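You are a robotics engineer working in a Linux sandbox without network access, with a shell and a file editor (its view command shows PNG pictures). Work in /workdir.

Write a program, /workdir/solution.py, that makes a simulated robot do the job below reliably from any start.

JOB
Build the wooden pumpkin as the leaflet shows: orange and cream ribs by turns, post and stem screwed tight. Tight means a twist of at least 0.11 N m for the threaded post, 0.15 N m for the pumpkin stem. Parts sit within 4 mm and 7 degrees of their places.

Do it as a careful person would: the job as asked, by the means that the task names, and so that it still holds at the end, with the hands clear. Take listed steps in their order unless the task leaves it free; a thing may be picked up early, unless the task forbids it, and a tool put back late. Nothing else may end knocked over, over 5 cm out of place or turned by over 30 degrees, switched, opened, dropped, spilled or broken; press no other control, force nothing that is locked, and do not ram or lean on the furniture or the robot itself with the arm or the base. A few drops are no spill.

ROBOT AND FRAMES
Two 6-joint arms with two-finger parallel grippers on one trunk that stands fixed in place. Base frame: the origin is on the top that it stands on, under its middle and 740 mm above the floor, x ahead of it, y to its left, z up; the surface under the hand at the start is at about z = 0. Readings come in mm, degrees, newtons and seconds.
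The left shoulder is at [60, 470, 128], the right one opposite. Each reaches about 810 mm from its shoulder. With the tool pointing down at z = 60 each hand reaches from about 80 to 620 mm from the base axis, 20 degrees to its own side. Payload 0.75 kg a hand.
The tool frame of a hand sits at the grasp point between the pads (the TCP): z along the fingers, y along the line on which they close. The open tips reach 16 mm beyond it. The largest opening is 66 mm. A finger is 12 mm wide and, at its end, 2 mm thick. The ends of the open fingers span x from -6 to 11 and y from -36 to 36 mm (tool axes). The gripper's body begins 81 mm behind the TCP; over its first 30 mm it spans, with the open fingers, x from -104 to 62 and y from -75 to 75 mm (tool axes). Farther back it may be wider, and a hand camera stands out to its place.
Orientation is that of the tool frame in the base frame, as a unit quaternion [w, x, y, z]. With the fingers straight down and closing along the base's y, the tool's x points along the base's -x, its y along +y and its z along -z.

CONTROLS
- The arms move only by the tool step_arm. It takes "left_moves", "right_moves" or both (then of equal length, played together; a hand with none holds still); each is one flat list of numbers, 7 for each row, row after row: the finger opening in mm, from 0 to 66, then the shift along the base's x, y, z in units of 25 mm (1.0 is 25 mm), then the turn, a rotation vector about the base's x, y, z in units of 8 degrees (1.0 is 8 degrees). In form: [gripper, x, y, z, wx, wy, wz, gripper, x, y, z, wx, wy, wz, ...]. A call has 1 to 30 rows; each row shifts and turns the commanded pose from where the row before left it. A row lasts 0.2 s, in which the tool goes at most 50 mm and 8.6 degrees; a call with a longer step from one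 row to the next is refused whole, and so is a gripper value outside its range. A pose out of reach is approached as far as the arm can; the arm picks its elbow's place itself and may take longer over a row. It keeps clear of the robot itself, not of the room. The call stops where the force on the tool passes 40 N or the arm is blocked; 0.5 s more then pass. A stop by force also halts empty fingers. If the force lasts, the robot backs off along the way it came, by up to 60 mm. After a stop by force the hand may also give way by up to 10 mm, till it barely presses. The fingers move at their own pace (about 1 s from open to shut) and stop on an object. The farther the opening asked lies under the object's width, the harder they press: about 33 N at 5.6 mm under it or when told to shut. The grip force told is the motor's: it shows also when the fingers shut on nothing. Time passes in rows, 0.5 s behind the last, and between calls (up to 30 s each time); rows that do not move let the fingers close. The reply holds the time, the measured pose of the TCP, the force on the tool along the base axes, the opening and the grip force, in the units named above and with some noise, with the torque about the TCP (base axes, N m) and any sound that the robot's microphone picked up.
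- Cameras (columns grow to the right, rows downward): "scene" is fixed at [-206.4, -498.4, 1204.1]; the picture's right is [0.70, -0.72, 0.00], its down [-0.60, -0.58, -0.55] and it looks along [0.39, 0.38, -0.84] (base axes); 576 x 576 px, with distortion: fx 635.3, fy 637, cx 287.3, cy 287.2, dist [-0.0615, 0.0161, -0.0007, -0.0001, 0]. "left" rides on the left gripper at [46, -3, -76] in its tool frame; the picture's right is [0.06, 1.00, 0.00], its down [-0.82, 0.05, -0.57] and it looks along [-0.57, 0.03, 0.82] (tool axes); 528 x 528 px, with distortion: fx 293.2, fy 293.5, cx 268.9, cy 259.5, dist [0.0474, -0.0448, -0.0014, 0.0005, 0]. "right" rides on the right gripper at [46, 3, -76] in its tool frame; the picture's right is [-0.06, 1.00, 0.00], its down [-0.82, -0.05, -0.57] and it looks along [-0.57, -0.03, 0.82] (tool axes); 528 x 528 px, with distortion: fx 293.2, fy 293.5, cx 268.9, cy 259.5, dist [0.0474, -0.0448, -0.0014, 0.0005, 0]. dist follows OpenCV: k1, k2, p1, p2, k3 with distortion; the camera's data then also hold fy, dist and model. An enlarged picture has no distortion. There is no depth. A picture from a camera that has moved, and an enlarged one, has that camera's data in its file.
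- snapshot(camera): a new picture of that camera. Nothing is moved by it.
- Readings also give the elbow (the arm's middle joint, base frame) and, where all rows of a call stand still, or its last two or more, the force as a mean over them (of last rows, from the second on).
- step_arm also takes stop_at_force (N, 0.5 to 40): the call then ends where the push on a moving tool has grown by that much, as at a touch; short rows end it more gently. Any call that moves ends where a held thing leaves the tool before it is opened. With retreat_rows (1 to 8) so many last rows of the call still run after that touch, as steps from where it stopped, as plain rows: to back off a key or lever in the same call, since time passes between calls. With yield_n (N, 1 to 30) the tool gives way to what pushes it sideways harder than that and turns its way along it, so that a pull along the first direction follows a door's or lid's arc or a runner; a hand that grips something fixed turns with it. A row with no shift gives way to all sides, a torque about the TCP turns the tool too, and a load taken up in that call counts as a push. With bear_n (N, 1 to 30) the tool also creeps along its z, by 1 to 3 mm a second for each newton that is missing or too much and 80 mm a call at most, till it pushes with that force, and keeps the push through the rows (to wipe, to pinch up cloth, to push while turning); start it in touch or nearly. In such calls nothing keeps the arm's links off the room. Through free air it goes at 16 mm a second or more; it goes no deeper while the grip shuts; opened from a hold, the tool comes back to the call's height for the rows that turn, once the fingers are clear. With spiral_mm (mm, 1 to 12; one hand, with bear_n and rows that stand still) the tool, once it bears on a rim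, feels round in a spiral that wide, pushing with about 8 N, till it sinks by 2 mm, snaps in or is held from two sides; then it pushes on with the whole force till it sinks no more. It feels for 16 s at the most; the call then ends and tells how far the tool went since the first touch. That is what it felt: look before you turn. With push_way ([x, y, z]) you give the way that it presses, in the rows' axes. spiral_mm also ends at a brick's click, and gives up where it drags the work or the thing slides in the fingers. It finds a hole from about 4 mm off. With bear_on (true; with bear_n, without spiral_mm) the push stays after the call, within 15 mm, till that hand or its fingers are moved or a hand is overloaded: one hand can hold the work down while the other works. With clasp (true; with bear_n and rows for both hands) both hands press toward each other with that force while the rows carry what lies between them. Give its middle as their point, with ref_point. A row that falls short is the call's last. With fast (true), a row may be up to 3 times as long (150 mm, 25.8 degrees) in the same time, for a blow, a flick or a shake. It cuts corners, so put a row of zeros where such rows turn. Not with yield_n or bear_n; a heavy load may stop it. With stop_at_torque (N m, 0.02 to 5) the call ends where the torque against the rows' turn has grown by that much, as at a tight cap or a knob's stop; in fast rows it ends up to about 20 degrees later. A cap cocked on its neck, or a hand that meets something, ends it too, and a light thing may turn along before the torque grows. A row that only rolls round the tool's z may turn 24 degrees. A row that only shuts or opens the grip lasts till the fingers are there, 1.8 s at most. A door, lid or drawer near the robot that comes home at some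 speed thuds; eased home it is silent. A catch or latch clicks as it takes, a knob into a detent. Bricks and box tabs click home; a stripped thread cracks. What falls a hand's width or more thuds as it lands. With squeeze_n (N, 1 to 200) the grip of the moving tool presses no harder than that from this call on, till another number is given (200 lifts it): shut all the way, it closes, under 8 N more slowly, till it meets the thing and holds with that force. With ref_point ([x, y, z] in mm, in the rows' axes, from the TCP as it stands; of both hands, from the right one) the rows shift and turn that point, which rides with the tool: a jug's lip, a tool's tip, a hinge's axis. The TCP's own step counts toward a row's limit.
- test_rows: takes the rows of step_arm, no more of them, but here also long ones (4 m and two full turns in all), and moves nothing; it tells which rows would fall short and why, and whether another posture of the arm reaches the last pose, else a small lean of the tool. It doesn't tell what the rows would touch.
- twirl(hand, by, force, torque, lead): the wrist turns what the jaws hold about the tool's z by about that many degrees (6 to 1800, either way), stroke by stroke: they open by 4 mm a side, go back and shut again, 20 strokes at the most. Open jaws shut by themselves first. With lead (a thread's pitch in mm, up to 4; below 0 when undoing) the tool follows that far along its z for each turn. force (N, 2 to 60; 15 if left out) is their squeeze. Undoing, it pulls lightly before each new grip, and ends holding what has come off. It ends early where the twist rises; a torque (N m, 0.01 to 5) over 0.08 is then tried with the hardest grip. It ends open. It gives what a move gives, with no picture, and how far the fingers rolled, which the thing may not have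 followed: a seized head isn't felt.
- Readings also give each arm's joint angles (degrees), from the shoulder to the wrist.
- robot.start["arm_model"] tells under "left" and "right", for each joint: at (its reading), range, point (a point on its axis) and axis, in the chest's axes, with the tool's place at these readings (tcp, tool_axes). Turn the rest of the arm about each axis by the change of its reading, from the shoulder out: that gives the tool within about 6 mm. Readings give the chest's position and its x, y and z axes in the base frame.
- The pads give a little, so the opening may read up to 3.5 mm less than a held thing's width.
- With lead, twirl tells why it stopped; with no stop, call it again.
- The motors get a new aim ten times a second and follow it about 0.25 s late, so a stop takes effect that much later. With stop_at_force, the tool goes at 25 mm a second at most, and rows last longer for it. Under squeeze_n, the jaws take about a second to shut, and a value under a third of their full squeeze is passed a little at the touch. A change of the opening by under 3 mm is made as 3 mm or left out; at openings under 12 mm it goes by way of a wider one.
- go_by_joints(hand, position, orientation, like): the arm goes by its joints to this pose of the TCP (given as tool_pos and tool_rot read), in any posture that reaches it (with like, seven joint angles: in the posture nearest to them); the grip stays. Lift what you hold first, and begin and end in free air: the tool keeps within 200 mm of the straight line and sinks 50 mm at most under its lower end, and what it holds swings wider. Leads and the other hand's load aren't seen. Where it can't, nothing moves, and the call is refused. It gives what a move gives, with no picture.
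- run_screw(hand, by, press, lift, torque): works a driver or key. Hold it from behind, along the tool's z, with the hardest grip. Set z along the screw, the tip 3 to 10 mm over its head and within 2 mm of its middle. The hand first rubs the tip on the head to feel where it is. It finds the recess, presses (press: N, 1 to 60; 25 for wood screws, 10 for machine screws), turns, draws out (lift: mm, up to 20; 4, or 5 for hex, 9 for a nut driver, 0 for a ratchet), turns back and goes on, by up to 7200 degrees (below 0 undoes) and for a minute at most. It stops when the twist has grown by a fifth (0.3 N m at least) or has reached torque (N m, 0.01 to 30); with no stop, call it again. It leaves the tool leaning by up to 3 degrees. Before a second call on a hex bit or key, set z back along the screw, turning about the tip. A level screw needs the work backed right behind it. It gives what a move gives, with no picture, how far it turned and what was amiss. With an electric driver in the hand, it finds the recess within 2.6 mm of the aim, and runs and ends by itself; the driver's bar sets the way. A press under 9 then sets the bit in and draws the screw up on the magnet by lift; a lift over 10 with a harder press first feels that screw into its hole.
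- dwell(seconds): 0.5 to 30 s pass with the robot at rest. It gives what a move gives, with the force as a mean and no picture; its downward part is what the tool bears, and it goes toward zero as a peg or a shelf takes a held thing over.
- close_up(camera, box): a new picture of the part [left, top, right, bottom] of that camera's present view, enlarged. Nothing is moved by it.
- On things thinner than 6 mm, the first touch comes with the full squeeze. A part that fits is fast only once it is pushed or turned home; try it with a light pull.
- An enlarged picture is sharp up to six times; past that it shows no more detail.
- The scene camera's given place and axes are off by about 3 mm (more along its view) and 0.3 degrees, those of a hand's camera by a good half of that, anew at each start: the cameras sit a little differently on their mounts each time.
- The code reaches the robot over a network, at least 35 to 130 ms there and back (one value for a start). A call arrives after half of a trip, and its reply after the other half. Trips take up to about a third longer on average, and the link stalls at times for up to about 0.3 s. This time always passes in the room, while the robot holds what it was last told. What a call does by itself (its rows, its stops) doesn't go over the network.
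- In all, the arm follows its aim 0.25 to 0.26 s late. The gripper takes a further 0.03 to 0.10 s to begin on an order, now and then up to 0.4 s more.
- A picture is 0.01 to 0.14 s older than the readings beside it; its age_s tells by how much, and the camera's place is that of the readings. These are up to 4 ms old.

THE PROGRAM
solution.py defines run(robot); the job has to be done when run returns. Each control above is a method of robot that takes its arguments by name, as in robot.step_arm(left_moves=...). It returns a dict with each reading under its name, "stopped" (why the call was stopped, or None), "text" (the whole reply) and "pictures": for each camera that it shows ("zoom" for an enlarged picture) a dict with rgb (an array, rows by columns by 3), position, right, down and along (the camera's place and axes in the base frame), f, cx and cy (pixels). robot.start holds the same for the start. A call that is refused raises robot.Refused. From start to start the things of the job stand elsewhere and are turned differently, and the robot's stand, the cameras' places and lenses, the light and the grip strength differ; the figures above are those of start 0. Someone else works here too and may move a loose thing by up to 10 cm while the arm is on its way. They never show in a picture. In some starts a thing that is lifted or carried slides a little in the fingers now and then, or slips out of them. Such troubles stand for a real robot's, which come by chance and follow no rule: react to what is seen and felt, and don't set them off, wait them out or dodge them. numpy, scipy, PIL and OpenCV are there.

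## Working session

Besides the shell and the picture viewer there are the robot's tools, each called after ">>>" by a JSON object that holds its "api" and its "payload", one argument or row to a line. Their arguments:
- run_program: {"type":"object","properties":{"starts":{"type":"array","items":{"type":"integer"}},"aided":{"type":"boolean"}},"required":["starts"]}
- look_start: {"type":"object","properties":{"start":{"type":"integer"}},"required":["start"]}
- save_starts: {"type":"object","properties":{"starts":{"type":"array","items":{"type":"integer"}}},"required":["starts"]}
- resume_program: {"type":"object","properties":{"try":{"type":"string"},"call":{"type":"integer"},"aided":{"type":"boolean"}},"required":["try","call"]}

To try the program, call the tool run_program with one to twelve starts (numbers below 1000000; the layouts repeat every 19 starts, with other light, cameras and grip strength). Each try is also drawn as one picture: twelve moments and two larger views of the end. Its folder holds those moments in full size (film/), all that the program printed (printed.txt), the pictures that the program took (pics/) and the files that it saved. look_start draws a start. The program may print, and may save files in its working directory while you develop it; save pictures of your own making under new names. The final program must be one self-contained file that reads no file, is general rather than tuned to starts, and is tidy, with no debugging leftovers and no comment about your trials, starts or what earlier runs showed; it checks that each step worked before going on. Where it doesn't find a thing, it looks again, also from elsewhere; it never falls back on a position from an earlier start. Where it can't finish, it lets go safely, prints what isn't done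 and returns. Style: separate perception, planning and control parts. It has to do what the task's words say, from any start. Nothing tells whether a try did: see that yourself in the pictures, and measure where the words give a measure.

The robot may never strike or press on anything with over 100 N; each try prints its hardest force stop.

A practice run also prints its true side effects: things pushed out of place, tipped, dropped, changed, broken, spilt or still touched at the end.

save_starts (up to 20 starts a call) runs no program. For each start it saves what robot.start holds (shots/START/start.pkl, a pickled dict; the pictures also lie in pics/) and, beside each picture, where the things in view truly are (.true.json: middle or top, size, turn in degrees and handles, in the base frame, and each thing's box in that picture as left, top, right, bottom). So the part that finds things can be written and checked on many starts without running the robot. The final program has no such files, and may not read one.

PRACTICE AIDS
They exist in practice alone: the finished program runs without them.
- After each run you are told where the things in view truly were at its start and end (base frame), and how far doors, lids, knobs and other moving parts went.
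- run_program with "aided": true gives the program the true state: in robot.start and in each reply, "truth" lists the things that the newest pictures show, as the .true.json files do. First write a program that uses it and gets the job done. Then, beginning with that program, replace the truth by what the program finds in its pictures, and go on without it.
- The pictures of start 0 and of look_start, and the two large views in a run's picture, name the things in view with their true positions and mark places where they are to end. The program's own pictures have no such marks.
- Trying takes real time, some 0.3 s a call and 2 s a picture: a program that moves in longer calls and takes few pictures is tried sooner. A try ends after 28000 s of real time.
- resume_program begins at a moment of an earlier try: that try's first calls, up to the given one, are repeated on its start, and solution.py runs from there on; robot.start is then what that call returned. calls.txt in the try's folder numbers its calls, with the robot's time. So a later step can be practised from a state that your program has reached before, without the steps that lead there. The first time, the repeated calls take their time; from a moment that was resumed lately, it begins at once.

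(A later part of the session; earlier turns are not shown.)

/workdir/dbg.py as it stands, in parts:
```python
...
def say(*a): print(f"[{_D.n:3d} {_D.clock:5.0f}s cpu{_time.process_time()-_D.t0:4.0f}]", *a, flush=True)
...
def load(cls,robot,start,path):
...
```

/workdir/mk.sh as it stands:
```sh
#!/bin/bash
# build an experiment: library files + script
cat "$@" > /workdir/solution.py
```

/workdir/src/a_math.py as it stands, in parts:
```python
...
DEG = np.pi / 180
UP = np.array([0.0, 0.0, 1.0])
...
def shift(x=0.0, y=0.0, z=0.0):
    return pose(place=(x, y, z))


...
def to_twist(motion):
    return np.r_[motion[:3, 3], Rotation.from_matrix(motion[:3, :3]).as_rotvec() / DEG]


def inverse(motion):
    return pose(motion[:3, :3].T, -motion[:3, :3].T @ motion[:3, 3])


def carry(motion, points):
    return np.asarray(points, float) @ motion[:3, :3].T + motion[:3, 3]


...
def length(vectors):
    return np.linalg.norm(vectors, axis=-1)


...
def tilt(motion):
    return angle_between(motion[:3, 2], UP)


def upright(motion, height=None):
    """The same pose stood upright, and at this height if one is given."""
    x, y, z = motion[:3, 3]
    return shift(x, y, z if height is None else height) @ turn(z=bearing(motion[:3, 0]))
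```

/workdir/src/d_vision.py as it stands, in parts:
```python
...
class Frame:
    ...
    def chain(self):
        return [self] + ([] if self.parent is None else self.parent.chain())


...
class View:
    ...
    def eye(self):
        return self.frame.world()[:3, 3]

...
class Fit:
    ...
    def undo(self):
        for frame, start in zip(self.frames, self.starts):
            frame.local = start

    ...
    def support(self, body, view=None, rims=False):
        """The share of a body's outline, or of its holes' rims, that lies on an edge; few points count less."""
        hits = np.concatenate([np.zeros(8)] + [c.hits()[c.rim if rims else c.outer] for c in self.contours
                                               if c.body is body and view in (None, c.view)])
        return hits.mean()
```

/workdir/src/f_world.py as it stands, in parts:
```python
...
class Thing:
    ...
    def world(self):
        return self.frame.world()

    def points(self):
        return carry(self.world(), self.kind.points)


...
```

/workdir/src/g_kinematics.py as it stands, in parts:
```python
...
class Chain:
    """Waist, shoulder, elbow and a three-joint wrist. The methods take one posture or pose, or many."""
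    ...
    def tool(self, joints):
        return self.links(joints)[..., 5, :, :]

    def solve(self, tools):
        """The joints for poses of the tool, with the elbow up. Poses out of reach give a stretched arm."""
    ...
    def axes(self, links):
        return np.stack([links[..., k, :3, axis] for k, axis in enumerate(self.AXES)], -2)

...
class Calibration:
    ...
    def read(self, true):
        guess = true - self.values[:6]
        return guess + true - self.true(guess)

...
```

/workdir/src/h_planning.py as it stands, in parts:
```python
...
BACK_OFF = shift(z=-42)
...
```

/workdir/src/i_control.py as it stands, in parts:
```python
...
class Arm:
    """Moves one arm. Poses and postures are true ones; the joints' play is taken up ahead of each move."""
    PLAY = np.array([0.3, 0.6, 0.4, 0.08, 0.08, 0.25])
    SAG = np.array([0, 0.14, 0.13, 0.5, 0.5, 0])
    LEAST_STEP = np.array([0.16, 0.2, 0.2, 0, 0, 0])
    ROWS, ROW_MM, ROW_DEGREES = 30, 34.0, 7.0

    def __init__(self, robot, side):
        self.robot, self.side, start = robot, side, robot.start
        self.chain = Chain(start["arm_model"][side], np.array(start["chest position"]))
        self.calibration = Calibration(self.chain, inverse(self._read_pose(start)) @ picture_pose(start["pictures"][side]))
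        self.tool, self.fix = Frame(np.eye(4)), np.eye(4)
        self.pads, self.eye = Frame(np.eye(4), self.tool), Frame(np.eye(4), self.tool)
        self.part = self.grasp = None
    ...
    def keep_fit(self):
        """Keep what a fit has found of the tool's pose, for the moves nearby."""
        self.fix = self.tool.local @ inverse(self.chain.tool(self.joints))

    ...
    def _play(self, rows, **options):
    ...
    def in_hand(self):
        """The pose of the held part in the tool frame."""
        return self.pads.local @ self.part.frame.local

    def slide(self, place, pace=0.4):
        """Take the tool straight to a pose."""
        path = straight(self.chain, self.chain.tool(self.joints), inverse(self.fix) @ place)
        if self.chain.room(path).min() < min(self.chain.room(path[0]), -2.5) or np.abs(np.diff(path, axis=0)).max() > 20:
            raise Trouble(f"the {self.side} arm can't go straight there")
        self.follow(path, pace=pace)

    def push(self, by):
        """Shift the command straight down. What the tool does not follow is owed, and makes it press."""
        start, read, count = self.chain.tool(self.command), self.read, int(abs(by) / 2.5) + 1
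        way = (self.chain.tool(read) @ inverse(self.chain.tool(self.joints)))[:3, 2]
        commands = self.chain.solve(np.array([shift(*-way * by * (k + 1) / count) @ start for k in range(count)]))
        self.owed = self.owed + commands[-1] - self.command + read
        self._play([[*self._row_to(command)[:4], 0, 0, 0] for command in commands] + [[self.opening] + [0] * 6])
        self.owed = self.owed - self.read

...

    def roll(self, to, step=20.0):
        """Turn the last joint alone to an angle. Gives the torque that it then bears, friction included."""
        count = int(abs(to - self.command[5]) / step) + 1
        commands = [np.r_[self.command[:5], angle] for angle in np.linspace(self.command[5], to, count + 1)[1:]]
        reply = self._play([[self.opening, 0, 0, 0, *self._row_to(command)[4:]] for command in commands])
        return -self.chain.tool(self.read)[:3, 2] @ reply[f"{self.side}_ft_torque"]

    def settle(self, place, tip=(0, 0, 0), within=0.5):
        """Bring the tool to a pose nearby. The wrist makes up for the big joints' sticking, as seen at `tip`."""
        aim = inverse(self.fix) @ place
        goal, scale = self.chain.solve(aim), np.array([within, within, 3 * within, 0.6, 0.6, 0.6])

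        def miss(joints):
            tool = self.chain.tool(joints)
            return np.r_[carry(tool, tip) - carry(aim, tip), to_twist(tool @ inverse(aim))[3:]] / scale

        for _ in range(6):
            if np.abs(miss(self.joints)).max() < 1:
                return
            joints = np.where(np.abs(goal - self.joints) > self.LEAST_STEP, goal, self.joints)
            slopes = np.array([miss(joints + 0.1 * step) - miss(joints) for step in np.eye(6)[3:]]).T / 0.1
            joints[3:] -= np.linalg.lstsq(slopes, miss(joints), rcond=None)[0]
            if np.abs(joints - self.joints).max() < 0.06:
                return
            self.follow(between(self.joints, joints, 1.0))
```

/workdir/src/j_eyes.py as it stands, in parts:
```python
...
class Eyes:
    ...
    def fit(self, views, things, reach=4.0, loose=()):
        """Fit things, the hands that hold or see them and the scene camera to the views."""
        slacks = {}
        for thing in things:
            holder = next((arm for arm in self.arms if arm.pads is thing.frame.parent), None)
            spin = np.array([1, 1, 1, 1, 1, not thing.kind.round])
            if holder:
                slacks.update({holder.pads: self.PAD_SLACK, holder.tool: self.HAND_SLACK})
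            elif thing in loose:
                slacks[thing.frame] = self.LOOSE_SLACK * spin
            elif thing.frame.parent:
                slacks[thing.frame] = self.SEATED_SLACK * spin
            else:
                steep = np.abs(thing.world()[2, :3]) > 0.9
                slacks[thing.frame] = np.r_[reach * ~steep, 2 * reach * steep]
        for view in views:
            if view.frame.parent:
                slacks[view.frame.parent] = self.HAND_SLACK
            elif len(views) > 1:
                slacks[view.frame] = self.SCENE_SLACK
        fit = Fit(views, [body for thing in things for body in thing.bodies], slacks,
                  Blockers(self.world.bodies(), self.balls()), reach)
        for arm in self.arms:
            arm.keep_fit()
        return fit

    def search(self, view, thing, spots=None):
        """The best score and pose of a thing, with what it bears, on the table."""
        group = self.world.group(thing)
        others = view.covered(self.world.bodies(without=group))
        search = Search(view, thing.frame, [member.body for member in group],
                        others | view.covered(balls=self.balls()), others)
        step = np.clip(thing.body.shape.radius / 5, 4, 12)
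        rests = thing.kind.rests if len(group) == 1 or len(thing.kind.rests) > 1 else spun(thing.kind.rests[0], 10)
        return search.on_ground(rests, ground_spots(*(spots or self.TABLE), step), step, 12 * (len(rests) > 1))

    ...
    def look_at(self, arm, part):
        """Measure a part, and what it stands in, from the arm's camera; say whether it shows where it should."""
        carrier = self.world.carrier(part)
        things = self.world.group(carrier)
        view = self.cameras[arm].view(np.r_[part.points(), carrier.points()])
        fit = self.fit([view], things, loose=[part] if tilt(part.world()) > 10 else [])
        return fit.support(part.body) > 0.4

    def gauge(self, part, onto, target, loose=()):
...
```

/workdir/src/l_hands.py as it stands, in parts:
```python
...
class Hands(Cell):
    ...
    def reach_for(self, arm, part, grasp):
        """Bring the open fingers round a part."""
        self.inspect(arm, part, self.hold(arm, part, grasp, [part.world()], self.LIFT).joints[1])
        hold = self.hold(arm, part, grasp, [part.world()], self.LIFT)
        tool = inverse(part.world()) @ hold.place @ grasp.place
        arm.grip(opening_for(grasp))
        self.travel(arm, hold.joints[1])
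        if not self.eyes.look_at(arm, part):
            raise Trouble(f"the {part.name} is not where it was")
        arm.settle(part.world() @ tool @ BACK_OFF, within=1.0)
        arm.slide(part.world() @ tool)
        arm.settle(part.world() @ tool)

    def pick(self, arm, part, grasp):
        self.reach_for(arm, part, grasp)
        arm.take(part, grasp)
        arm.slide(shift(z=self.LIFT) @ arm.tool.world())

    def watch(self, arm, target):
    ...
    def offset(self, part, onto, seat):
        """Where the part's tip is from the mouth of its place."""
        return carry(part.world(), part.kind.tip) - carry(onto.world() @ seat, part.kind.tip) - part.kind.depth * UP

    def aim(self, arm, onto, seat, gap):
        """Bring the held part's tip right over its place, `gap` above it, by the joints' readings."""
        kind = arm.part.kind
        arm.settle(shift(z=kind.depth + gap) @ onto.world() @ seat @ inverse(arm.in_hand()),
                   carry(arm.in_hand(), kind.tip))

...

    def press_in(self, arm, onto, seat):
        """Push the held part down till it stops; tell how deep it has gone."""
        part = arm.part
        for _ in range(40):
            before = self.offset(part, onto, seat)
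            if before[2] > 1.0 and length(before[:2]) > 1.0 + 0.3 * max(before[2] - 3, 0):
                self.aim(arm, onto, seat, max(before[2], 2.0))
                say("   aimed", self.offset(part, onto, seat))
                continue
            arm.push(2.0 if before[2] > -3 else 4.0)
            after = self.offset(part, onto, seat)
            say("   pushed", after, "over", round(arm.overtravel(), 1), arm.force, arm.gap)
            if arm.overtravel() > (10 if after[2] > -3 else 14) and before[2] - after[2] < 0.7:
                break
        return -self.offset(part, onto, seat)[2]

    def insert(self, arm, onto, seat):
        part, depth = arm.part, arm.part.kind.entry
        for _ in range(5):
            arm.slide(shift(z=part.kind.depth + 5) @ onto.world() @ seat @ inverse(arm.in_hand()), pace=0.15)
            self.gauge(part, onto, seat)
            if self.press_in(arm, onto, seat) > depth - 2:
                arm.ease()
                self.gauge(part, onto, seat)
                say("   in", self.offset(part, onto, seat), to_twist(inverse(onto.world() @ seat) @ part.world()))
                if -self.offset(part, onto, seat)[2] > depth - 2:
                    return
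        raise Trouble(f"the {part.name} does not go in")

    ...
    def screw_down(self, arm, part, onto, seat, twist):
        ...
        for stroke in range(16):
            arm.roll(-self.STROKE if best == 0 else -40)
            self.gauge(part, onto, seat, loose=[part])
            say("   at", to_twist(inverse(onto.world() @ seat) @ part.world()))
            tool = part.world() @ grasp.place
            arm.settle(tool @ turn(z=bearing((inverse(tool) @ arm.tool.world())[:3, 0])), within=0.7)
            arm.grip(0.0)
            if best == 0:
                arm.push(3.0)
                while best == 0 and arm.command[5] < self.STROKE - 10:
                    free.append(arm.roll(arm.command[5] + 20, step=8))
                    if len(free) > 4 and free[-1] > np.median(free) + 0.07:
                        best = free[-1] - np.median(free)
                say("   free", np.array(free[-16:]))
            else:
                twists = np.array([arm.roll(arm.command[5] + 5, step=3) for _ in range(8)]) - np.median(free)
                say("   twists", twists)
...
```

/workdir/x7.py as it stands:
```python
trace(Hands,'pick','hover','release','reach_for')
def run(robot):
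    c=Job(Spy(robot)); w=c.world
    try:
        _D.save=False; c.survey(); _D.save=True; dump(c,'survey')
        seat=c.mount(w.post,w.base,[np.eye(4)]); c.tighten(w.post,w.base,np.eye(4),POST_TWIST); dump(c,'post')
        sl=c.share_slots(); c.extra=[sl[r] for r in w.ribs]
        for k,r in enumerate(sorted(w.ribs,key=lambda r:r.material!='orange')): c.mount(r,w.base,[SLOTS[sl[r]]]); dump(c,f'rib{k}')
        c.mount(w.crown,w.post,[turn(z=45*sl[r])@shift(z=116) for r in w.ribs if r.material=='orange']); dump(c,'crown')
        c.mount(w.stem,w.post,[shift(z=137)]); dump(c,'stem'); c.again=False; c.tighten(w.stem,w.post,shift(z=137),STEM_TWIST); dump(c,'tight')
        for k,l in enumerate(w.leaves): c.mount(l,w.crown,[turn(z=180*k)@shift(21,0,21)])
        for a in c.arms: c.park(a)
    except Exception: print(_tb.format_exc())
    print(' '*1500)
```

```bash
cd /workdir && cat x5.py; echo ------; cat x6.py; echo -----; ls runs | tail -8; tail -60 runs/025_start1/printed.txt | cut -c1-260
```

```text
def run(robot):
    spy=Spy(robot); cell=Hands(spy); a=cell.arms[1]; L=[]; rng=np.random.default_rng(0)
    def gbj(q):
        T=a.chain.tool(q); x,y,z,w=Rotation.from_matrix(T[:3,:3]).as_quat()
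        a._note(spy.go_by_joints(hand='right',position=T[:3,3].tolist(),orientation=[w,x,y,z],like=[q[0],q[1],0,*q[2:]])); a.command=q
    for cmd in np.array([[40,20,72,10,78,30.],[40,30,45,-5,100,-60]]):
        gbj(cmd); T0=a.chain.tool(cmd); p=np.zeros(3); aim=p
        for k in range(110):
            if length(aim-p)<1: aim=rng.uniform(-12,12,3)
            d=unit(aim-p)*min(length(aim-p),rng.uniform(0.8,3)); p=p+d
            a.command=a.chain.solve(shift(*p)@T0)
            r=a._play([[66,*d/25,0,0,0]]+[[66,0,0,0,0,0,0]]*(k%2)); L.append((k,a.command,a.read,a.chain.tool(a.command),r))
    _pickle.dump(L,open('L.pkl','wb'))
------
def run(robot):
    cell=load(Hands,robot,1,'/workdir/runs/021_start1/near.pkl'); w=cell.world; a=cell.arms[1]; spy=a.robot; post=w.post
    def show(tag):
        r=_D.move; p=spy.snapshot(camera='right')
        say(tag,a.read-cmd,a.tool.world()[:3,3],r['right_opening'],r['right_ft_force'][2],r['right_ft_torque'][2],[(t['yaw']) for t in p['truth'] if 'post' in t['name'] or 'base' in t['name']])
    def roll(to,step,**k):
        try: a.roll(to,step,**k)
        except Trouble: pass
        show(f'roll {to} {k}')
    cmd=a.command*[1,1,1,1,1,0]
    try:
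        a.ease(); roll(-38,2)
        roll(100,8,stop_at_torque=0.07)
        a.grip(34); show('open')
        roll(-160,23); roll(0,23); roll(160,23); roll(0,23)
        for t in(0.12,0.14,0.16,0.18,0.2,0.22):
            a.grip(34); a.roll(-20,20)
            T=a.tool.world(); a.settle(shift(*w.base.world()[:2,3],141)@turn(z=bearing(T[:,0])+180)@turn(y=180))
            a.grip(0); roll(20,2,stop_at_torque=t)
    except Exception: print(_tb.format_exc())
    print(' '*1500)
-----
018_start1
019_start1
020_start1
021_start1
022_start1
023_start1
024_start1
025_start1
```

```bash
cd /workdir && python3 - <<'E'
import re
p='src/i_control.py'; s=open(p).read()
s=s.replace('''    PLAY = np.array([0.3, 0.6, 0.4, 0.08, 0.08, 0.25])
    SAG = np.array([0, 0.14, 0.13, 0.5, 0.5, 0])
    LEAST_STEP = np.array([0.16, 0.2, 0.2, 0, 0, 0])
''','''    PLAY = np.array([0.35, 0.65, 0.4, 0.05, 0.05, 0.25])
    SAG = np.array([0, 0.14, 0.13, 0.5, 0.5, 0])
    SHIFTS = np.mgrid[-1:1.01:0.2, -1:1.01:0.2, -1:1.01:0.2].reshape(3, -1).T
''')
i=s.index('    def push(self, by):'); j=s.index('    def roll(self')
s=s[:i]+'''    def _joint_slopes(self):
        """How far the commanded joints turn for each mm that the command shifts."""
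        start = self.chain.tool(self.command)
        return self.chain.solve(np.array([shift(*way) @ start for way in np.eye(3)])) - self.command

    def _point_slopes(self, point):
        """How far a point of the tool goes for each degree of each joint."""
        links = self.chain.links(self.joints)
        return np.cross(self.chain.axes(links), carry(links[5], point) - links[:, :3, 3]) * DEG

    def _shift_command(self, by):
        self.command = self.chain.solve(shift(*by) @ self.chain.tool(self.command))
        self._play([[self.opening, *by / 25, 0, 0, 0], [self.opening] + [0] * 6])
        self.wanted = self.read

    def creep(self, step, point=(0, 0, 0)):
        """Shift a point of the tool by a few mm, by that shift of the command which gets it there despite the play.

        What the joints fail to do is owed, and makes the tool press.
        """
        joint_slopes, point_slopes, by = self._joint_slopes(), self._point_slopes(point), np.array(step, float)
        for span in (10, 2):
            shifts = by + span * self.SHIFTS
            strains = self.play + shifts @ joint_slopes
            moves = strains - np.clip(strains, -self.PLAY, self.PLAY)
            best = np.argmin(length(moves @ point_slopes - step) ** 2 + 0.004 * length(shifts - step) ** 2)
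            by = shifts[best]
        self.play, due = strains[best] - moves[best], self.read + self.owed + moves[best]
        self._shift_command(by)
        self.owed = due - self.read

    def overtravel(self):
        """How many mm lower the tool would be if nothing held it up."""
        return -self.owed @ self._point_slopes((0, 0, 0))[:, 2]

    def ease(self):
        """Stop pressing."""
        by, strain = -self.owed @ self._point_slopes((0, 0, 0)), self.play + self.owed
        self.owed, self.wanted = np.zeros(6), self.read
        if length(by) > 2.5:
            self.play = np.clip(strain + by @ self._joint_slopes(), -self.PLAY, self.PLAY)
            self._shift_command(by)

'''+s[j:]
i=s.index('    def settle(self')
s=s[:i]+'''    def glide(self, goal, point=(0, 0, 0), within=0.6, stride=3.0):
        """Take a point of the tool to a goal nearby, in small steps that keep to the straight line."""
        start = carry(self.tool.world(), point)
        count = int(length(goal - start) / stride) + 1
        for part in [*np.arange(1, count) / count, *np.ones(6)]:
            miss = start + part * (goal - start) - carry(self.tool.world(), point)
            if part == 1 and length(miss * [1, 1, 0.5]) < within:
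                return
            self.creep(miss * min(1, 1.5 * stride / length(miss)), point)

    def settle(self, place, point=(0, 0, 0), within=0.6):
        """Bring the tool to a pose nearby, most precisely at one of its points."""
        off = to_twist(inverse(self.tool.world()) @ place)
        if length(off[3:]) > 1.3 or length(off[:3]) > 12:
            self.slide(place, pace=0.25)
        self.glide(carry(place, point), point, within, stride=6.0)


'''
open(p,'w').write(s)

p='src/j_eyes.py'; s=open(p).read()
s=s.replace('''            elif thing.frame.parent:
                slacks[thing.frame]''','''            elif thing.frame.parent:
                thing.frame.local = upright(thing.frame.local)
                slacks[thing.frame]''')
s=s.replace('''        fit = self.fit([view], things, loose=[part] if tilt(part.world()) > 10 else [])
        return fit.support(part.body) > 0.4
''','''        for reach, least in ((4, 0.55), (9, 0.4)):
            fit = self.fit([view], things, reach, loose=[part] if tilt(part.world()) > 10 else [])
            if fit.support(part.body) > least:
                return True
            self.undo(fit)
        return False
''')
s=s.replace('''    def search(self, view''','''    def undo(self, fit):
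        fit.undo()
        for arm in self.arms:
            arm.keep_fit()

    def search(self, view''')
open(p,'w').write(s)

p='src/l_hands.py'; s=open(p).read()
s=s.replace('''        arm.settle(part.world() @ tool @ BACK_OFF, within=1.0)
        arm.slide(part.world() @ tool)
        arm.settle(part.world() @ tool)
''','''        arm.settle(part.world() @ tool @ BACK_OFF, within=2.0)
        arm.slide(part.world() @ tool @ shift(z=-6))
        arm.glide((part.world() @ tool)[:3, 3])
''')
s=s.replace('''        arm.slide(shift(z=self.LIFT) @ arm.tool.world())
''','''        arm.glide(arm.tool.world()[:3, 3] + 18 * UP, within=3.0)
        arm.slide(shift(z=self.LIFT - 18) @ arm.tool.world())
''')
i=s.index('    def press_in('); j=s.index('    def insert(')
s=s[:i]+'''    def press_in(self, arm, onto, seat):
        """Lower the held part, steering its tip, till it stops; tell how deep it has gone."""
        part = arm.part
        tip = carry(arm.in_hand(), part.kind.tip)
        for _ in range(50):
            x, y, gap = self.offset(part, onto, seat)
            if gap < -2.5:
                arm.creep((0, 0, -3), tip)
            elif gap > 1 and np.hypot(x, y) > 0.9 + 0.3 * max(gap - 3, 0):
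                arm.creep((-x, -y, np.clip(2.5 - gap, -2, 1)), tip)
            else:
                arm.creep((-x, -y, -2), tip)
            after = self.offset(part, onto, seat)
            say("   pushed", after, "over", round(arm.overtravel(), 1), arm.force, arm.gap)
            if arm.overtravel() > (7 if gap > -3 else 10) and gap - after[2] < 0.7:
                break
        return -self.offset(part, onto, seat)[2]

'''+s[j:]
s=s.replace('''            arm.slide(shift(z=part.kind.depth + 5) @ onto.world() @ seat @ inverse(arm.in_hand()), pace=0.15)
            self.gauge''','''            arm.ease()
            self.aim(arm, onto, seat, 5)
            self.gauge''')
s=s.replace("arm.push(3.0)","arm.creep((0, 0, -3))")
open(p,'w').write(s)
E
./mk.sh src/[a-y]_*.py dbg.py x7.py; python3 -c "import solution"
```

```text
(no output)
```

>>> {"api": "run_program", "payload": {
  "starts": [1],
  "aided": true
}}

```text
start 1: the program ran to its end; ended at 763 s after 684 calls; force stops 0; side effects: rp rib4 is still touched; picture: runs/026_start1/film.png
truly, at the start (base frame, mm): round pumpkin base middle [252.0, -18.0, 19.0], turned -87.0 degrees; orange rib middle [427.0, 394.0, 78.0], turned 163.0 degrees; cream rib middle [402.0, 310.0, 78.0], turned 163.0 degrees; orange rib middle [415.0, 352.0, 78.0], turned 163.0 degrees; cream rib middle [450.0, -313.0, 78.0], turned 143.0 degrees; orange rib middle [477.0, -278.0, 78.0], turned 143.0 degrees; cream rib middle [389.0, 268.0, 78.0], turned 163.0 degrees; orange rib middle [423.0, -348.0, 78.0], turned 143.0 degrees; cream rib middle [397.0, -383.0, 78.0], turned 143.0 degrees; green crown middle [158.0, 149.0, 11.0], turned -96.0 degrees; wooden leaf middle [149.0, -188.0,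 43.0], turned -178.0 degrees; wooden leaf middle [151.0, -232.0, 43.0], turned -178.0 degrees; threaded post middle [370.0, 228.0, 81.0], turned 73.0 degrees; pumpkin stem middle [327.0, -186.0, 22.0], turned 73.0 degrees; short rib rack middle [432.0, -327.0, 11.0], turned -127.0 degrees; long rib rack middle [396.0, 312.0, 11.0], turned -107.0 degrees
truly, at the end (base frame, mm): round pumpkin base middle [252.0, -22.0, 19.0], turned -88.0 degrees; orange rib middle [189.0, -24.0, 80.0], turned -177.0 degrees; cream rib middle [402.0, 310.0, 78.0], turned 163.0 degrees; orange rib middle [248.0, 41.0, 80.0], turned 92.0 degrees; cream rib middle [449.0, -314.0, 78.0], turned 143.0 degrees; orange rib middle [314.0, -20.0, 86.0], turned 2.0 degrees; cream rib middle [389.0, 268.0, 78.0], turned 163.0 degrees; orange rib middle [423.0, -349.0, 78.0], turned 143.0 degrees; cream rib middle [396.0, -384.0, 78.0], turned 143.0 degrees; green crown middle [158.0, 149.0, 11.0], turned -96.0 degrees; wooden leaf middle [149.0, -188.0, 43.0], turned -178.0 degrees; wooden leaf middle [151.0, -232.0, 43.0], turned -178.0 degrees; threaded post middle [252.0, -22.0, 99.0], turned 152.0 degrees; pumpkin stem middle [327.0, -186.0, 22.0], turned 73.0 degrees; leaf block middle [173.0, -210.0, 11.0], turned -88.0 degrees; long rib rack middle [396.0, 312.0, 11.0], turned -107.0 degrees
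5.49] over 7.7 [ 7.1 10.7  9.4] 5.2
[680   761s cpu  38]    pushed [  0.18   2.32 -15.59] over 10.6 [ 6.2  9.6 10.7] 5.2
[684   762s cpu  39]   fit f0684_84 rib:0.73/0.88/0.80 base:0.58/0.82/0.78 rib:0.85/0.00/0.00 rib:0.87/0.00/0.72 post:0.89/0.89/0.64 | pads[ 0.1  0.   0.7 -0.1 -0.2 -0.2] orange rib[-0.   0.   0.2 -1.6 -0.2 -0. ]
[684   762s cpu  39]    in [ -0.29   0.58 -10.45] [-0.55  0.36  5.54  0.82 -1.   -0.32]
Traceback (most recent call last):
  File "solution.py", line 1906, in run
    for k,r in enumerate(sorted(w.ribs,key=lambda r:r.material!='orange')): c.mount(r,w.base,[SLOTS[sl[r]]]); dump(c,f'rib{k}')
                                                                            ~~~~~~~^^^^^^^^^^^^^^^^^^^^^^^^^
  File "solution.py", line 1794, in mount
    self.insert(plan.arm, onto, seat)
    ~~~~~~~~~~~^^^^^^^^^^^^^^^^^^^^^^
  File "solution.py", line 1739, in insert
    raise Trouble(f"the {part.name} does not go in")
<run_path>.Trouble: the orange rib does not go in
```

```bash
cd /workdir && d=$(ls -d runs/* | tail -1); echo $d; grep -v "calib" $d/printed.txt | cut -c1-200 | sed -n '28,150p'
```

```text
runs/026_start1
[ 39   107s cpu  20]   fit f0039_28 base:0.92 | cam[-2.4  2.4 -1.4 -0.2  0.1 -0.1]
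[ 40   107s cpu  20]   fit f0040_29 rack:0.94 rib:0.93 rib:0.91 rib:0.93 rib:0.90 post:0.88 | long rack[ 2.8  8.9 -0.   0.   0.  -0. ] orange rib[-0.1  0.  -0.1 -0.7 -0.2  0.1] orange rib[-0.1  0.1 -0
[ 41   107s cpu  20]   fit f0041_30 rack:0.87 rib:0.95 rib:0.94 rib:0.95 rib:0.91 | short rack[0.5 6.3 0.  0.  0.  0.1]
[ 42   107s cpu  20]   fit f0042_31 block:0.66 leaf:0.84 leaf:0.80 | leaf block[ 4.   5.  -0.   0.   0.   0.2] leaf[-0.1 -0.2  0.1 -1.8  2.8 -0. ] leaf[-0.  -0.4  0.3 -1.5  2.9  0.4]
[ 43   107s cpu  20]   fit f0043_32 crown:0.68 | crown[-7.4  3.6 -0.   0.   0.   0.1]
[ 44   107s cpu  20]   fit f0044_33 stem:0.88 | stem[-5.6 -3.2  0.   0.   0.  16.6]
[ 44   107s cpu  20] CHECKPOINT survey call 44
[ 44   107s cpu  20] pick left post
[ 44   107s cpu  20] reach_for left post
[ 46   114s cpu  21]   fit f0046_34 rack:0.85 rib:0.83 rib:0.87 rib:0.84 rib:0.79 post:0.87 | long rack[ 0.8  1.2 -0.  -0.   0.   0.2] orange rib[-0.4  0.1 -1.   0.1 -0.2  0.8] orange rib[-0.5 -0.  -0
[ 49   122s cpu  21]   fit f0049_35 rack:0.84 rib:0.00 rib:0.60 rib:0.86 rib:0.82 post:0.70 | long rack[-0.9  0.1  0.   0.  -0.  -0. ]
[ 68   142s cpu  21] hover left base
[ 73   153s cpu  22]   fit f0073_36 post:0.84/0.78/0.76 base:0.88/0.00/0.88 | pads[-0.8  0.9 -0.5  0.1 -0.2 -0.2] left[-0.3 -0.5 -1.2  0.   0.   0. ] base[ 1.  -0.4 -0.  -0.   0.   0. ] right[-1.  -0.
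[ 73   153s cpu  22]    offset [-0.83  2.97 14.75] [ 0.36 -0.56 -0.41] doubt 0.1 pads [-0.84  0.95 -0.54  0.07 -0.23 -0.16]
[ 81   159s cpu  22]   fit f0081_37 post:0.79/0.82/0.76 base:0.89/0.58/0.88 | pads[ 0.9 -0.  -1.5 -0.1 -0.1 -0. ] left[-0.4 -0.2  2.1 -0.2  0.  -0.1]
[ 81   159s cpu  22]    offset [ 0.5  -0.16 15.9 ] [ 0.84 -0.53 -0.22] doubt 0.1 pads [ 0.05  0.91 -2.03  0.01 -0.38 -0.21]
[ 91   166s cpu  22]   fit f0091_38 post:0.88/0.82/0.80 base:0.89/0.58/0.86 | 
[ 92   167s cpu  22]    pushed [-4.62 -2.97  4.44] over 3.5 [  6.8 -12.3   1.9] 18.0
[ 93   168s cpu  22]    pushed [5.08 2.63 2.26] over 3.3 [  6.7 -10.1   2.9] 18.0
[ 94   169s cpu  22]    pushed [-4.08 -1.5   1.43] over 2.1 [  8.1 -13.5   2.6] 18.0
[ 95   170s cpu  22]    pushed [ 5.26 -0.11  5.08] over 4.7 [-8.7 13.9 -4.4] 18.0
[ 96   171s cpu  22]    pushed [-3.03 -1.    0.8 ] over 2.6 [  9.8 -15.4   4.1] 17.8
[ 97   172s cpu  22]    pushed [-1.8  -0.46  0.89] over 4.5 [  6.1 -12.6   4. ] 17.8
[ 98   173s cpu  22]    pushed [ 0.26 -0.19  0.67] over 6.4 [  5.4 -13.7   7.5] 17.8
[ 99   174s cpu  22]    pushed [ 0.19 -0.06  0.67] over 8.4 [  6.9 -12.    7.6] 17.8
[109   181s cpu  23]   fit f0109_39 post:0.88/0.76/0.82 base:0.89/0.33/0.84 | pads[-0.1  0.   0.   0.  -1.5  0.2]
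[110   182s cpu  23]    pushed [-1.95 -1.17  5.77] over -0.5 [ 1.3 -2.3 -0.7] 17.8
[111   183s cpu  23]    pushed [3.95 0.64 5.84] over 1.4 [-3.6  4.8 -1.6] 17.8
[112   184s cpu  23]    pushed [-3.61 -0.84  0.98] over -1.7 [ 5.2 -9.2  0.3] 17.8
[113   185s cpu  23]    pushed [-1.18  0.02  0.62] over -0.2 [  6.6 -14.4   6.3] 17.8
[114   186s cpu  23]    pushed [-0.8   0.09  0.62] over 1.6 [  5.4 -12.9   7.7] 17.8
[115   187s cpu  23]    pushed [ 0.48 -0.81  0.83] over 3.9 [  4.8 -10.4   8.4] 17.8
[116   188s cpu  23]    pushed [ 0.52 -1.02  0.73] over 5.8 [  4.4 -10.5   7.7] 17.8
[117   189s cpu  23]    pushed [ 0.55 -1.19  0.83] over 7.8 [ 3.3 -5.1  3.8] 17.8
[128   197s cpu  23]   fit f0128_40 post:0.87/0.77/0.78 base:0.89/0.00/0.88 | pads[-0.2 -0.1 -0.4 -0.8  1.9 -0.6]
[129   199s cpu  23]    pushed [-1.32 -0.98  7.33] over -1.3 [ 0.4 -0.9  1.8] 17.8
[130   200s cpu  23]    pushed [0.36 0.04 2.35] over -4.4 [-6.5 10.2 -1.7] 17.8
[131   201s cpu  23]    pushed [-0.24  0.52 -1.13] over -5.7 [  6.  -10.5   1.8] 17.8
[132   202s cpu  23]    pushed [ 0.13 -0.42 -1.15] over -3.6 [-5.8 10.1 -1.1] 17.8
[133   202s cpu  23]    pushed [-0.58  0.77 -3.12] over -3.6 [  5.7 -11.6   2.3] 17.8
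[134   204s cpu  23]    pushed [-6.41  3.72 -7.44] over -4.9 [ 4.9 -8.9  4.7] 18.0
[135   204s cpu  23]    pushed [-7.28  5.08 -8.53] over -3.1 [  4.9 -10.1   7. ] 18.0
[136   205s cpu  23]    pushed [-7.26  4.89 -8.64] over -0.3 [ 5.  -6.   5.6] 17.8
[137   206s cpu  23]    pushed [-7.15  4.62 -8.66] over 2.6 [ 1.4 -2.6  6.3] 17.8
[138   207s cpu  23]    pushed [-7.05  4.12 -8.69] over 5.7 [ 3.3 -7.1 10.8] 17.8
[139   208s cpu  23]    pushed [-6.75  3.69 -8.72] over 8.7 [ 2.7 -5.2 13. ] 17.8
[140   209s cpu  23]    pushed [-6.72  3.38 -8.83] over 11.6 [ 2.2 -2.6 12.8] 17.8
[144   210s cpu  23]   fit f0144_41 post:0.83/0.76/0.85 base:0.88/0.00/0.82 | pads[ 0.6  0.5 -0.5  2.6 -2.7  1.5] base[-0.3 -0.6  0.   0.   0.   0.2]
[144   210s cpu  23]    in [ 0.18  0.56 -8.66] [ 0.34  0.48  5.34  0.04 -0.04 -0.83]
[144   210s cpu  23] release left base
[149   214s cpu  23]   fit f0149_42 post:0.88/0.73/0.83 base:0.90/0.00/0.87 | post[-0.5 -0.6  0.4 -0.2  0.1  0. ] cam[ 0.1 -0.2 -0.7 -0.   0.   0. ] right[-0.   1.4  1.1  0.5 -0.  -0.1]
[149   214s cpu  23]    MOUNTED post 0.8727735368956743 [-0.12 -0.13  5.73 -0.21  0.07 -0.83]
[150   221s cpu  24] reach_for right post
[152   223s cpu  24]   fit f0152_43 base:0.87 post:0.86 | post[ 0.   0.2 -0.1 -2.5 -2.4 -0. ]
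[155   231s cpu  24]   fit f0155_44 base:0.90 post:0.76 | base[-2.4 -1.1 -0.   0.  -0.   0.6] right[-0.2 -0.3 -0.9  0.   0.6 -0. ]
[167   243s cpu  24]   fit f0167_45 post:0.27/0.90 base:0.81/0.68 | post[-0.2 -0.3 -0.1  0.6 -0.6  0. ] base[ 1.6  0.4  0.  -0.   0.  -0.6] cam[-0.1  0.   1.5 -0.  -0.   0. ] right[-0.4  0.6  0.1  0.4
[167   243s cpu  24]    at [ 0.03 -0.11  5.9   0.28 -0.38 14.23]
[187   266s cpu  24]    free [0.12 0.16 0.17 0.12 0.12 0.13 0.1  0.09 0.12 0.14 0.12 0.15 0.14 0.18 0.15 0.16]
[192   272s cpu  25]   fit f0192_46 post:0.68/0.90 base:0.80/0.72 | post[ 0.  -0.  -1.1  0.1 -0.   0. ]
[192   272s cpu  25]    at [ 0.04 -0.15  4.81  0.38 -0.41 14.23]
[212   296s cpu  25]    free [0.11 0.1  0.11 0.11 0.15 0.12 0.15 0.09 0.13 0.14 0.1  0.15 0.12 0.16 0.13 0.12]
[217   302s cpu  25]   fit f0217_47 post:0.64/0.88 base:0.81/0.69 | post[-0.  -0.  -1.   0.1 -0.1  0. ]
[217   302s cpu  25]    at [ 0.04 -0.15  3.81  0.46 -0.48 14.23]
[239   327s cpu  25]    free [0.15 0.13 0.12 0.11 0.14 0.13 0.13 0.13 0.1  0.15 0.14 0.12 0.12 0.1  0.11 0.14]
[244   333s cpu  25]   fit f0244_48 post:0.62/0.92 base:0.81/0.63 | post[-0.1  0.  -1.   0.  -0.1  0. ] base[-0.4 -1.   0.  -0.   0.   0.1]
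[244   333s cpu  25]    at [-0.01 -0.15  2.78  0.51 -0.54 14.23]
[268   360s cpu  25]    free [0.13 0.11 0.12 0.12 0.18 0.13 0.17 0.15 0.15 0.13 0.12 0.12 0.11 0.11 0.13 0.11]
[273   366s cpu  25]   fit f0273_49 post:0.64/0.89 base:0.81/0.66 | post[-0.  -0.  -1.1 -0.   0.  -0. ]
[273   366s cpu  25]    at [ 0.   -0.15  1.72  0.48 -0.51 14.23]
[284   379s cpu  25]    free [0.15 0.13 0.12 0.12 0.11 0.11 0.13 0.11 0.1  0.13 0.17 0.16 0.15 0.1  0.13 0.21]
[289   382s cpu  25]   fit f0289_50 post:0.65/0.90 base:0.82/0.79 | post[-0.2 -0.3 -1.1 -0.3  0.4  0. ] base[-1.  -0.6  0.  -0.  -0.  -0.1]
[289   382s cpu  25]    at [-0.08 -0.47  0.66  0.11 -0.18 14.23]
[302   396s cpu  25]    twists [0.19 0.2  0.19 0.24 0.14 0.05 0.14 0.22]
[305   399s cpu  25]    TWIST 0.1908403517113988
[305   399s cpu  25] CHECKPOINT post call 305
[305   399s cpu  26] [1.91 0.73 0.47 1.95 1.15 0.67 0.59 1.48]
[305   399s cpu  26] pick left orange rib
[305   399s cpu  26] reach_for left orange rib
[307   403s cpu  26]   fit f0307_51 rack:0.88 rib:0.93 rib:0.94 rib:0.91 rib:0.68 | orange rib[ 0.1 -0.1 -0.2 -0.1 -0.1 -0.7] orange rib[-0.  -0.1  0.6 -0.2  0.1 -1.6] left[ 0.3 -0.   1.2 -0.4 -0.1  0
[310   408s cpu  26]   fit f0310_52 rack:0.80 rib:0.92 rib:0.88 rib:0.76 rib:0.70 | long rack[-1.3  0.3  0.  -0.   0.   0. ] orange rib[ 0.2  0.9  0.5  0.5 -0.2 -0.4] orange rib[ 0.   0.3 -0.8  0.2  0
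[326   425s cpu  26] hover left base
[333   446s cpu  27]   fit f0333_53 rib:0.92/0.87/0.90 base:0.80/0.73/0.82 post:0.88/0.00/0.78 | pads[ 0.4  0.9 -0.5 -0.1 -0.2 -0.3] left[-0.6 -0.5 -0.4  0.1  0.2  0.1] base[ 0.5 -1.6 -0.   0.  -0.  -
[333   446s cpu  27]    offset [ 0.07  2.14 16.81] [ 0.14 -0.22 -0.23] doubt 0.11 pads [ 0.42  0.94 -0.52 -0.06 -0.22 -0.29]
[342   452s cpu  27]   fit f0342_54 rib:0.91/0.90/0.89 base:0.78/0.74/0.79 post:0.89/0.00/0.79 | left[-0.4 -0.7  0.1  0.1 -0.  -0.1]
[342   452s cpu  27]    offset [ 3.35  0.11 15.84] [ 0.16 -0.28 -0.59] doubt 0.11 pads [ 0.43  0.84 -0.6  -0.15 -0.23 -0.13]
[351   459s cpu  28]   fit f0351_55 rib:0.92/0.85/0.89 base:0.80/0.73/0.83 post:0.86/0.00/0.81 | cam[-0.  -0.2 -0.9 -0.   0.  -0. ]
[351   459s cpu  28]    offset [ 3.57  0.32 16.33] [ 0.27 -0.3  -0.35] doubt 0.1 pads [ 0.47  1.01 -0.55 -0.05 -0.26 -0.39]
[360   465s cpu  28]   fit f0360_56 rib:0.92/0.89/0.91 base:0.79/0.73/0.81 post:0.83/0.00/0.80 | 
[360   465s cpu  28]    offset [ 2.81  0.85 16.64] [ 0.37 -0.29 -0.41] doubt 0.1 pads [ 0.47  1.   -0.59 -0.04 -0.27 -0.39]
[374   477s cpu  28]   fit f0374_57 rib:0.93/0.86/0.89 base:0.74/0.71/0.83 post:0.84/0.00/0.81 | 
[375   478s cpu  28]    pushed [-0.81  1.78  0.04] over -2.2 [  7.7 -17.5   2.1] 4.8
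[376   479s cpu  28]    pushed [-0.05  0.18 -1.07] over -1.4 [  6.6 -14.5   1.9] 4.8
[377   480s cpu  28]    pushed [-0.05  0.17 -1.27] over 0.5 [ 3.3 -7.7  1.5] 4.8
[378   481s cpu  28]    pushed [ 0.11 -0.49 -2.88] over 0.9 [ 3.2 -8.1  1.8] 4.8
[379   482s cpu  28]    pushed [ 0.23 -0.4  -5.38] over 1.5 [ 4.5 -9.8  3.2] 4.8
[380   483s cpu  28]    pushed [ 0.02 -0.32 -7.68] over 2.2 [  4.9 -11.1   2.6] 4.8
[381   484s cpu  28]    pushed [ -0.16  -0.49 -11.88] over 1.0 [  5.7 -12.5   2.8] 4.8
[382   485s cpu  28]    pushed [ -0.05  -0.75 -11.99] over 4.0 [ 0.5 -3.3  1.8] 4.8
[383   486s cpu  28]    pushed [  0.16  -1.22 -13.69] over 5.3 [ 2.3 -8.1  3.2] 5.0
[384   487s cpu  28]    pushed [  0.46  -1.69 -15.09] over 6.8 [ 3.4 -9.3  5.7] 5.0
[385   488s cpu  28]    pushed [  0.37  -2.71 -15.19] over 9.7 [ 3.1 -7.5  7.8] 5.0
[386   489s cpu  28]    pushed [  0.24  -3.74 -15.29] over 12.6 [ 5.  -8.4 10.7] 5.0
[390   490s cpu  29]   fit f0390_58 rib:0.91/0.84/0.84 base:0.71/0.71/0.71 post:0.78/0.00/0.87 | 
[390   490s cpu  29]    in [ -0.07  -0.74 -10.66] [ 0.18  0.91  5.34 -0.61  0.32 -0.66]
[395   493s cpu  29]   fit f0395_59 rib:0.93/0.90/0.89 base:0.74/0.71/0.72 post:0.84/0.00/0.85 | 
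[396   494s cpu  29]    pushed [-0.99  1.18  2.43] over 0.0 [  6.  -17.    3.4] 4.8
[397   495s cpu  29]    pushed [-0.98  0.94  1.33] over -1.0 [  6.2 -17.    2.3] 4.8
[398   496s cpu  29]    pushed [-0.41 -0.74  2.93] over -0.5 [-1.9  7.6 -5.4] 4.8
[399   497s cpu  29]    pushed [-1.38  0.93 -0.26] over -1.8 [  7.3 -16.8   2. ] 4.8
[400   498s cpu  29]    pushed [-0.36  0.65 -0.07] over 0.4 [ 0.4 -3.4 -0.4] 4.8
[401   499s cpu  29]    pushed [ 0.05 -0.68 -0.86] over 1.7 [  4.9 -10.9   2.7] 4.8
[402   500s cpu  29]    pushed [-0.04 -1.02 -1.86] over 2.6 [  4.7 -11.5   3.7] 4.8
[403   501s cpu  29]    pushed [-0.12 -0.12 -5.37] over 1.0 [  5.1 -13.7   2.2] 4.8
[404   502s cpu  29]    pushed [ 0.08 -0.32 -6.47] over 2.8 [  4.3 -11.3   1.8] 4.8
[405   503s cpu  29]    pushed [ 0.28 -1.06 -8.07] over 4.2 [  4.  -10.4   2.9] 4.8
[406   504s cpu  29]    pushed [  0.29  -0.95 -12.67] over 2.5 [  4.6 -11.4   2.6] 4.8
[407   505s cpu  29]    pushed [  0.09  -0.36 -15.28] over 3.0 [  4.5 -10.1   3.1] 4.8
[408   506s cpu  29]    pushed [  0.02  -1.4  -15.37] over 5.9 [  6.5 -13.4   6.5] 5.0
[409   507s cpu  29]    pushed [  0.19  -2.12 -15.47] over 8.9 [  4.3 -10.9   8.5] 5.0
[410   508s cpu  29]    pushed [  0.61  -2.85 -15.16] over 12.2 [ 3.3 -9.9  9.9] 5.0
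[414   509s cpu  29]   fit f0414_60 rib:0.92/0.89/0.81 base:0.71/0.71/0.82 post:0.78/0.00/0.86 | base[-0.2 -0.8  0.   0.  -0.   0.1] cam[-0.  -0.   2.1 -0.  -0.   0. ]
[414   509s cpu  29]    in [ -0.02   0.1  -14.5 ] [ 0.02 -0.36  1.49  0.92  0.01  0.23]
[414   509s cpu  29] release left base
```

```bash
cd /workdir && cat > a9.py <<'E'
import sys; exec(''.join(open(f).read() for f in sorted(__import__('glob').glob('src/[a-h]_*.py'))))
import pickle
np.set_printoptions(precision=2,suppress=True,linewidth=200)
st=pickle.load(open('shots/1/start.pkl','rb')); ch=Chain(st['arm_model']['right'],np.array(st['chest position']))
L=pickle.load(open('runs/025_start1/L.pkl','rb'))
for part in (L[:110],L[110:]):
    E=[];T=[]
    for k,cmd,read,_,r in part:
        links=ch.links(read); ax=ch.axes(links); f=np.array(r['right_ft_force']); m=np.array(r['right_ft_torque'])
        tau=(np.cross(ax,links[5,:3,3]-links[:,:3,3])/1000)@f+ax@m
        E.append(cmd-read);T.append(tau)
    E=np.array(E);T=np.array(T)
    for j in range(6):
        A=np.c_[T[:,j],np.ones(len(T))]; c=np.linalg.lstsq(A,E[:,j],rcond=None)[0]
        print(j,'tau range',np.percentile(T[:,j],[3,15,85,97]),'e',np.percentile(E[:,j],[3,15,85,97]),'fit',c,'res',np.std(E[:,j]-A@c).round(3))
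    print(np.c_[T[:24,:3],E[:24,:3],np.diff([p[2] for p in part],axis=0,prepend=part[0][2][None])[:24,:3]])
E
python3 a9.py; python3 - <<'E'
import pickle
L=pickle.load(open('/workdir/runs/025_start1/L.pkl','rb')); print(L[5][4]['text']); print(L[4][4]['text'])
E
```

```text
0 tau range [-1.01 -0.7   0.55  0.81] e [-0.49 -0.36  0.36  0.46] fit [-0.4   0.01] res 0.223
1 tau range [-1.51 -0.97  1.34  1.76] e [-1.93 -1.83 -0.43 -0.3 ] fit [ 0.09 -1.2 ] res 0.569
2 tau range [-3.58 -3.37  3.35  3.71] e [-1.16 -0.95  0.02  0.13] fit [-0.14 -0.5 ] res 0.168
3 tau range [-0.31 -0.18  0.11  0.28] e [-0.11 -0.02  0.21  0.29] fit [0.25 0.11] res 0.103
4 tau range [-2.73 -2.56  2.24  2.42] e [-0.34 -0.24  0.12  0.18] fit [ 0.04 -0.05] res 0.142
5 tau range [-0.12 -0.1   0.08  0.12] e [-0.47 -0.31  0.38  0.56] fit [-3.32  0.01] res 0.148
[[ 0.56  1.14  3.43 -0.01 -0.44 -0.98  0.    0.    0.  ]
 [ 0.34 -1.19 -0.46 -0.2  -0.45 -0.5   0.02 -0.01 -0.02]
 [ 0.49 -1.42 -0.73 -0.36 -0.45 -0.13 -0.01 -0.02  0.13]
 [ 0.08 -1.49 -1.48 -0.27 -0.53 -0.27 -0.22  0.06  0.51]
 [ 0.51 -1.4  -1.39 -0.26 -0.59 -0.3  -0.16  0.05  0.44]
 [ 0.57 -1.64 -1.82 -0.2  -0.54 -0.41 -0.18 -0.06  0.45]
 [ 0.35  1.09  3.35 -0.03 -0.33 -1.07 -0.04  0.31 -0.11]
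 [ 0.44  1.33  3.42  0.01 -0.43 -1.07 -0.01  0.27 -0.25]
 [ 0.39  0.97  3.58  0.1  -0.36 -1.15  0.03  0.41 -0.63]
 [ 0.38  1.17  3.71  0.16 -0.39 -1.02 -0.01  0.27 -0.47]
 [ 0.15  1.53  3.71  0.28 -0.28 -1.08 -0.    0.43 -0.75]
 [ 0.16  0.89  3.25  0.4  -0.3  -1.17 -0.03  0.42 -0.52]
 [ 0.19  1.43  3.63  0.47 -0.22 -1.29 -0.01  0.22 -0.32]
 [ 0.08  0.97  3.53  0.34 -0.38 -0.99  0.2   0.5  -0.81]
 [-0.39 -0.96 -1.28  0.34 -0.86 -0.44  0.01  0.04 -0.09]
 [-0.79 -1.3  -2.8   0.37 -1.29 -0.07 -0.01  0.01  0.07]
 [-0.89 -0.66 -3.16  0.33 -1.62 -0.19  0.04  0.02  0.45]
 [-1.04 -0.35 -3.29  0.21 -1.76 -0.26  0.14 -0.43  0.66]
 [-0.52 -0.2  -3.45  0.23 -1.93  0.02 -0.   -0.39  0.31]
 [-0.91  0.02 -3.25  0.27 -1.98  0.09 -0.03 -0.39  0.38]
 [-1.1  -0.34 -3.52  0.27 -1.89  0.02  0.01 -0.51  0.49]
 [-0.59 -0.34 -3.48  0.19 -1.87  0.02  0.09 -0.45  0.44]
 [-0.15 -0.2  -3.23  0.24 -2.    0.2  -0.04 -0.18  0.13]
 [-0.64 -0.29 -3.45  0.25 -1.69 -0.2  -0.   -0.51  0.61]]
0 tau range [-0.55 -0.27  0.47  0.68] e [-0.44 -0.36  0.38  0.45] fit [-0.22  0.  ] res 0.294
1 tau range [-1.62 -1.35  1.95  2.24] e [-2.14 -1.97 -0.4  -0.1 ] fit [ 0.31 -1.34] res 0.531
2 tau range [-4.3  -4.14  3.89  4.08] e [-1.59 -1.07  0.13  0.42] fit [-0.13 -0.56] res 0.36
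3 tau range [-0.23 -0.09  0.22  0.34] e [-0.23 -0.19 -0.03  0.03] fit [ 0.08 -0.11] res 0.073
4 tau range [-3.86 -3.71  3.13  3.38] e [-0.49 -0.28  0.16  0.35] fit [ 0.02 -0.05] res 0.213
5 tau range [-0.15 -0.13  0.11  0.13] e [-0.22 -0.15  0.59  0.7 ] fit [-2.81  0.2 ] res 0.115
[[-0.04 -0.45 -0.43  0.25 -0.42 -1.    0.    0.    0.  ]
 [ 0.25 -1.37 -1.76 -0.04 -0.64 -0.62  0.04  0.11 -0.09]
 [ 0.26 -0.91 -0.68 -0.19 -0.67 -0.53 -0.01 -0.04  0.09]
 [ 0.18 -1.38 -1.48 -0.41 -0.78 -0.3  -0.04  0.    0.05]
 [-0.1  -1.4  -1.76 -0.36 -0.82 -0.26 -0.38 -0.09  0.32]
 [ 0.45 -1.42 -2.26 -0.4  -0.85 -0.32 -0.09 -0.02  0.19]
 [ 0.32 -1.39 -2.86 -0.28 -1.17 -0.34 -0.42  0.21  0.33]
 [ 0.3  -0.73 -1.39 -0.13 -1.35 -0.33  0.05 -0.08  0.39]
 [-0.35 -0.6  -3.27  0.22 -1.85  0.09 -0.05  0.11  0.21]
 [-0.1  -1.28 -4.16  0.39 -1.95 -0.15  0.1  -0.24  0.75]
 [ 0.23  0.1  -1.93  0.35 -2.12  0.12  0.19 -0.02  0.03]
 [-0.05 -0.86 -3.94  0.43 -2.14  0.28  0.07 -0.15  0.12]
 [ 0.04 -0.54 -3.94  0.44 -2.14  0.23  0.28 -0.34  0.58]
 [ 0.53 -1.17 -4.14  0.29 -2.09  0.24  0.44 -0.38  0.51]
 [ 0.09 -0.73 -3.82  0.28 -2.11  0.31  0.21 -0.21  0.28]
 [-0.05 -0.61 -3.68  0.37 -2.14  0.19  0.07 -0.15  0.41]
 [-0.39  1.4   0.48  0.15 -1.57 -0.59  0.01 -0.06  0.08]
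 [-0.35  1.8   2.54 -0.04 -1.   -1.13 -0.01 -0.08 -0.14]
 [ 0.5   1.5   3.27 -0.3  -0.62 -1.08  0.08  0.05 -0.66]
 [ 0.12  1.56  3.62 -0.45 -0.13 -1.59 -0.07  0.08 -0.29]
 [ 0.28  1.31  3.69 -0.38  0.05 -1.91 -0.29  0.39 -0.48]
 [ 0.34  1.67  4.02 -0.33 -0.21 -1.44 -0.24  0.76 -1.18]
 [ 0.35  1.84  3.83 -0.23 -0.15 -1.53 -0.31  0.49 -0.73]
 [ 0.46  1.89  3.87 -0.36 -0.13 -1.57  0.02  0.27 -0.37]]
clock: 6.8
left_tool_pos: [296.2, 356.5, 315.7]
left_tool_rot: [-0.008, 0.001, 1.0, 0.003]
left_ft_force: [0.2, -0.4, 2.0]
left_ft_torque: [0.12, 0.05, 0.02]
left_opening: 66.0
left_finger_force: 0.0
left_joint angles: [25.6, -15.6, 0.0, 89.7, 0.2, 106.9, 25.5]
left_elbow: [38.9, 480.1, 432.9]
right_tool_pos: [417.8, -131.8, 167.3]
right_tool_rot: [0.016, -0.077, 0.99, 0.116]
right_ft_force: [1.4, 3.2, 3.9]
right_ft_torque: [-0.18, 0.05, -0.1]
right_opening: 66.0
right_finger_force: 0.1
right_joint angles: [39.4, 20.6, 0.0, 74.5, 10.3, 76.0, 28.7]
right_elbow: [184.9, -368.0, 388.0]
right joints allow a turn about the tool's z of: [140.0, -200.0]
chest position: [-0.0, 0.1, 128.0]
chest axes: [[1.0, 0.0, 0.0], [0.0, 1.0, 0.0], [0.0, 0.0, 1.0]]
clock: 5.8
left_tool_pos: [296.1, 356.5, 315.7]
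left_tool_rot: [-0.008, 0.001, 1.0, 0.003]
left_ft_force: [0.5, -0.3, 1.7]
left_ft_torque: [0.12, 0.06, 0.07]
left_opening: 66.0
left_finger_force: 0.1
left_joint angles: [25.6, -15.6, 0.0, 89.7, 0.1, 106.9, 25.5]
left_elbow: [38.9, 480.1, 432.9]
right_tool_pos: [417.2, -130.4, 169.2]
right_tool_rot: [0.016, -0.077, 0.99, 0.116]
right_ft_force: [0.6, 2.3, 3.2]
right_ft_torque: [-0.11, 0.03, -0.11]
right_opening: 66.0
right_finger_force: 0.2
right_joint angles: [39.6, 20.5, 0.0, 74.1, 10.2, 76.3, 29.0]
right_elbow: [184.1, -367.0, 388.2]
right joints allow a turn about the tool's z of: [140.0, -200.0]
chest position: [-0.0, 0.1, 128.0]
chest axes: [[1.0, 0.0, 0.0], [0.0, 1.0, 0.0], [0.0, 0.0, 1.0]]
```

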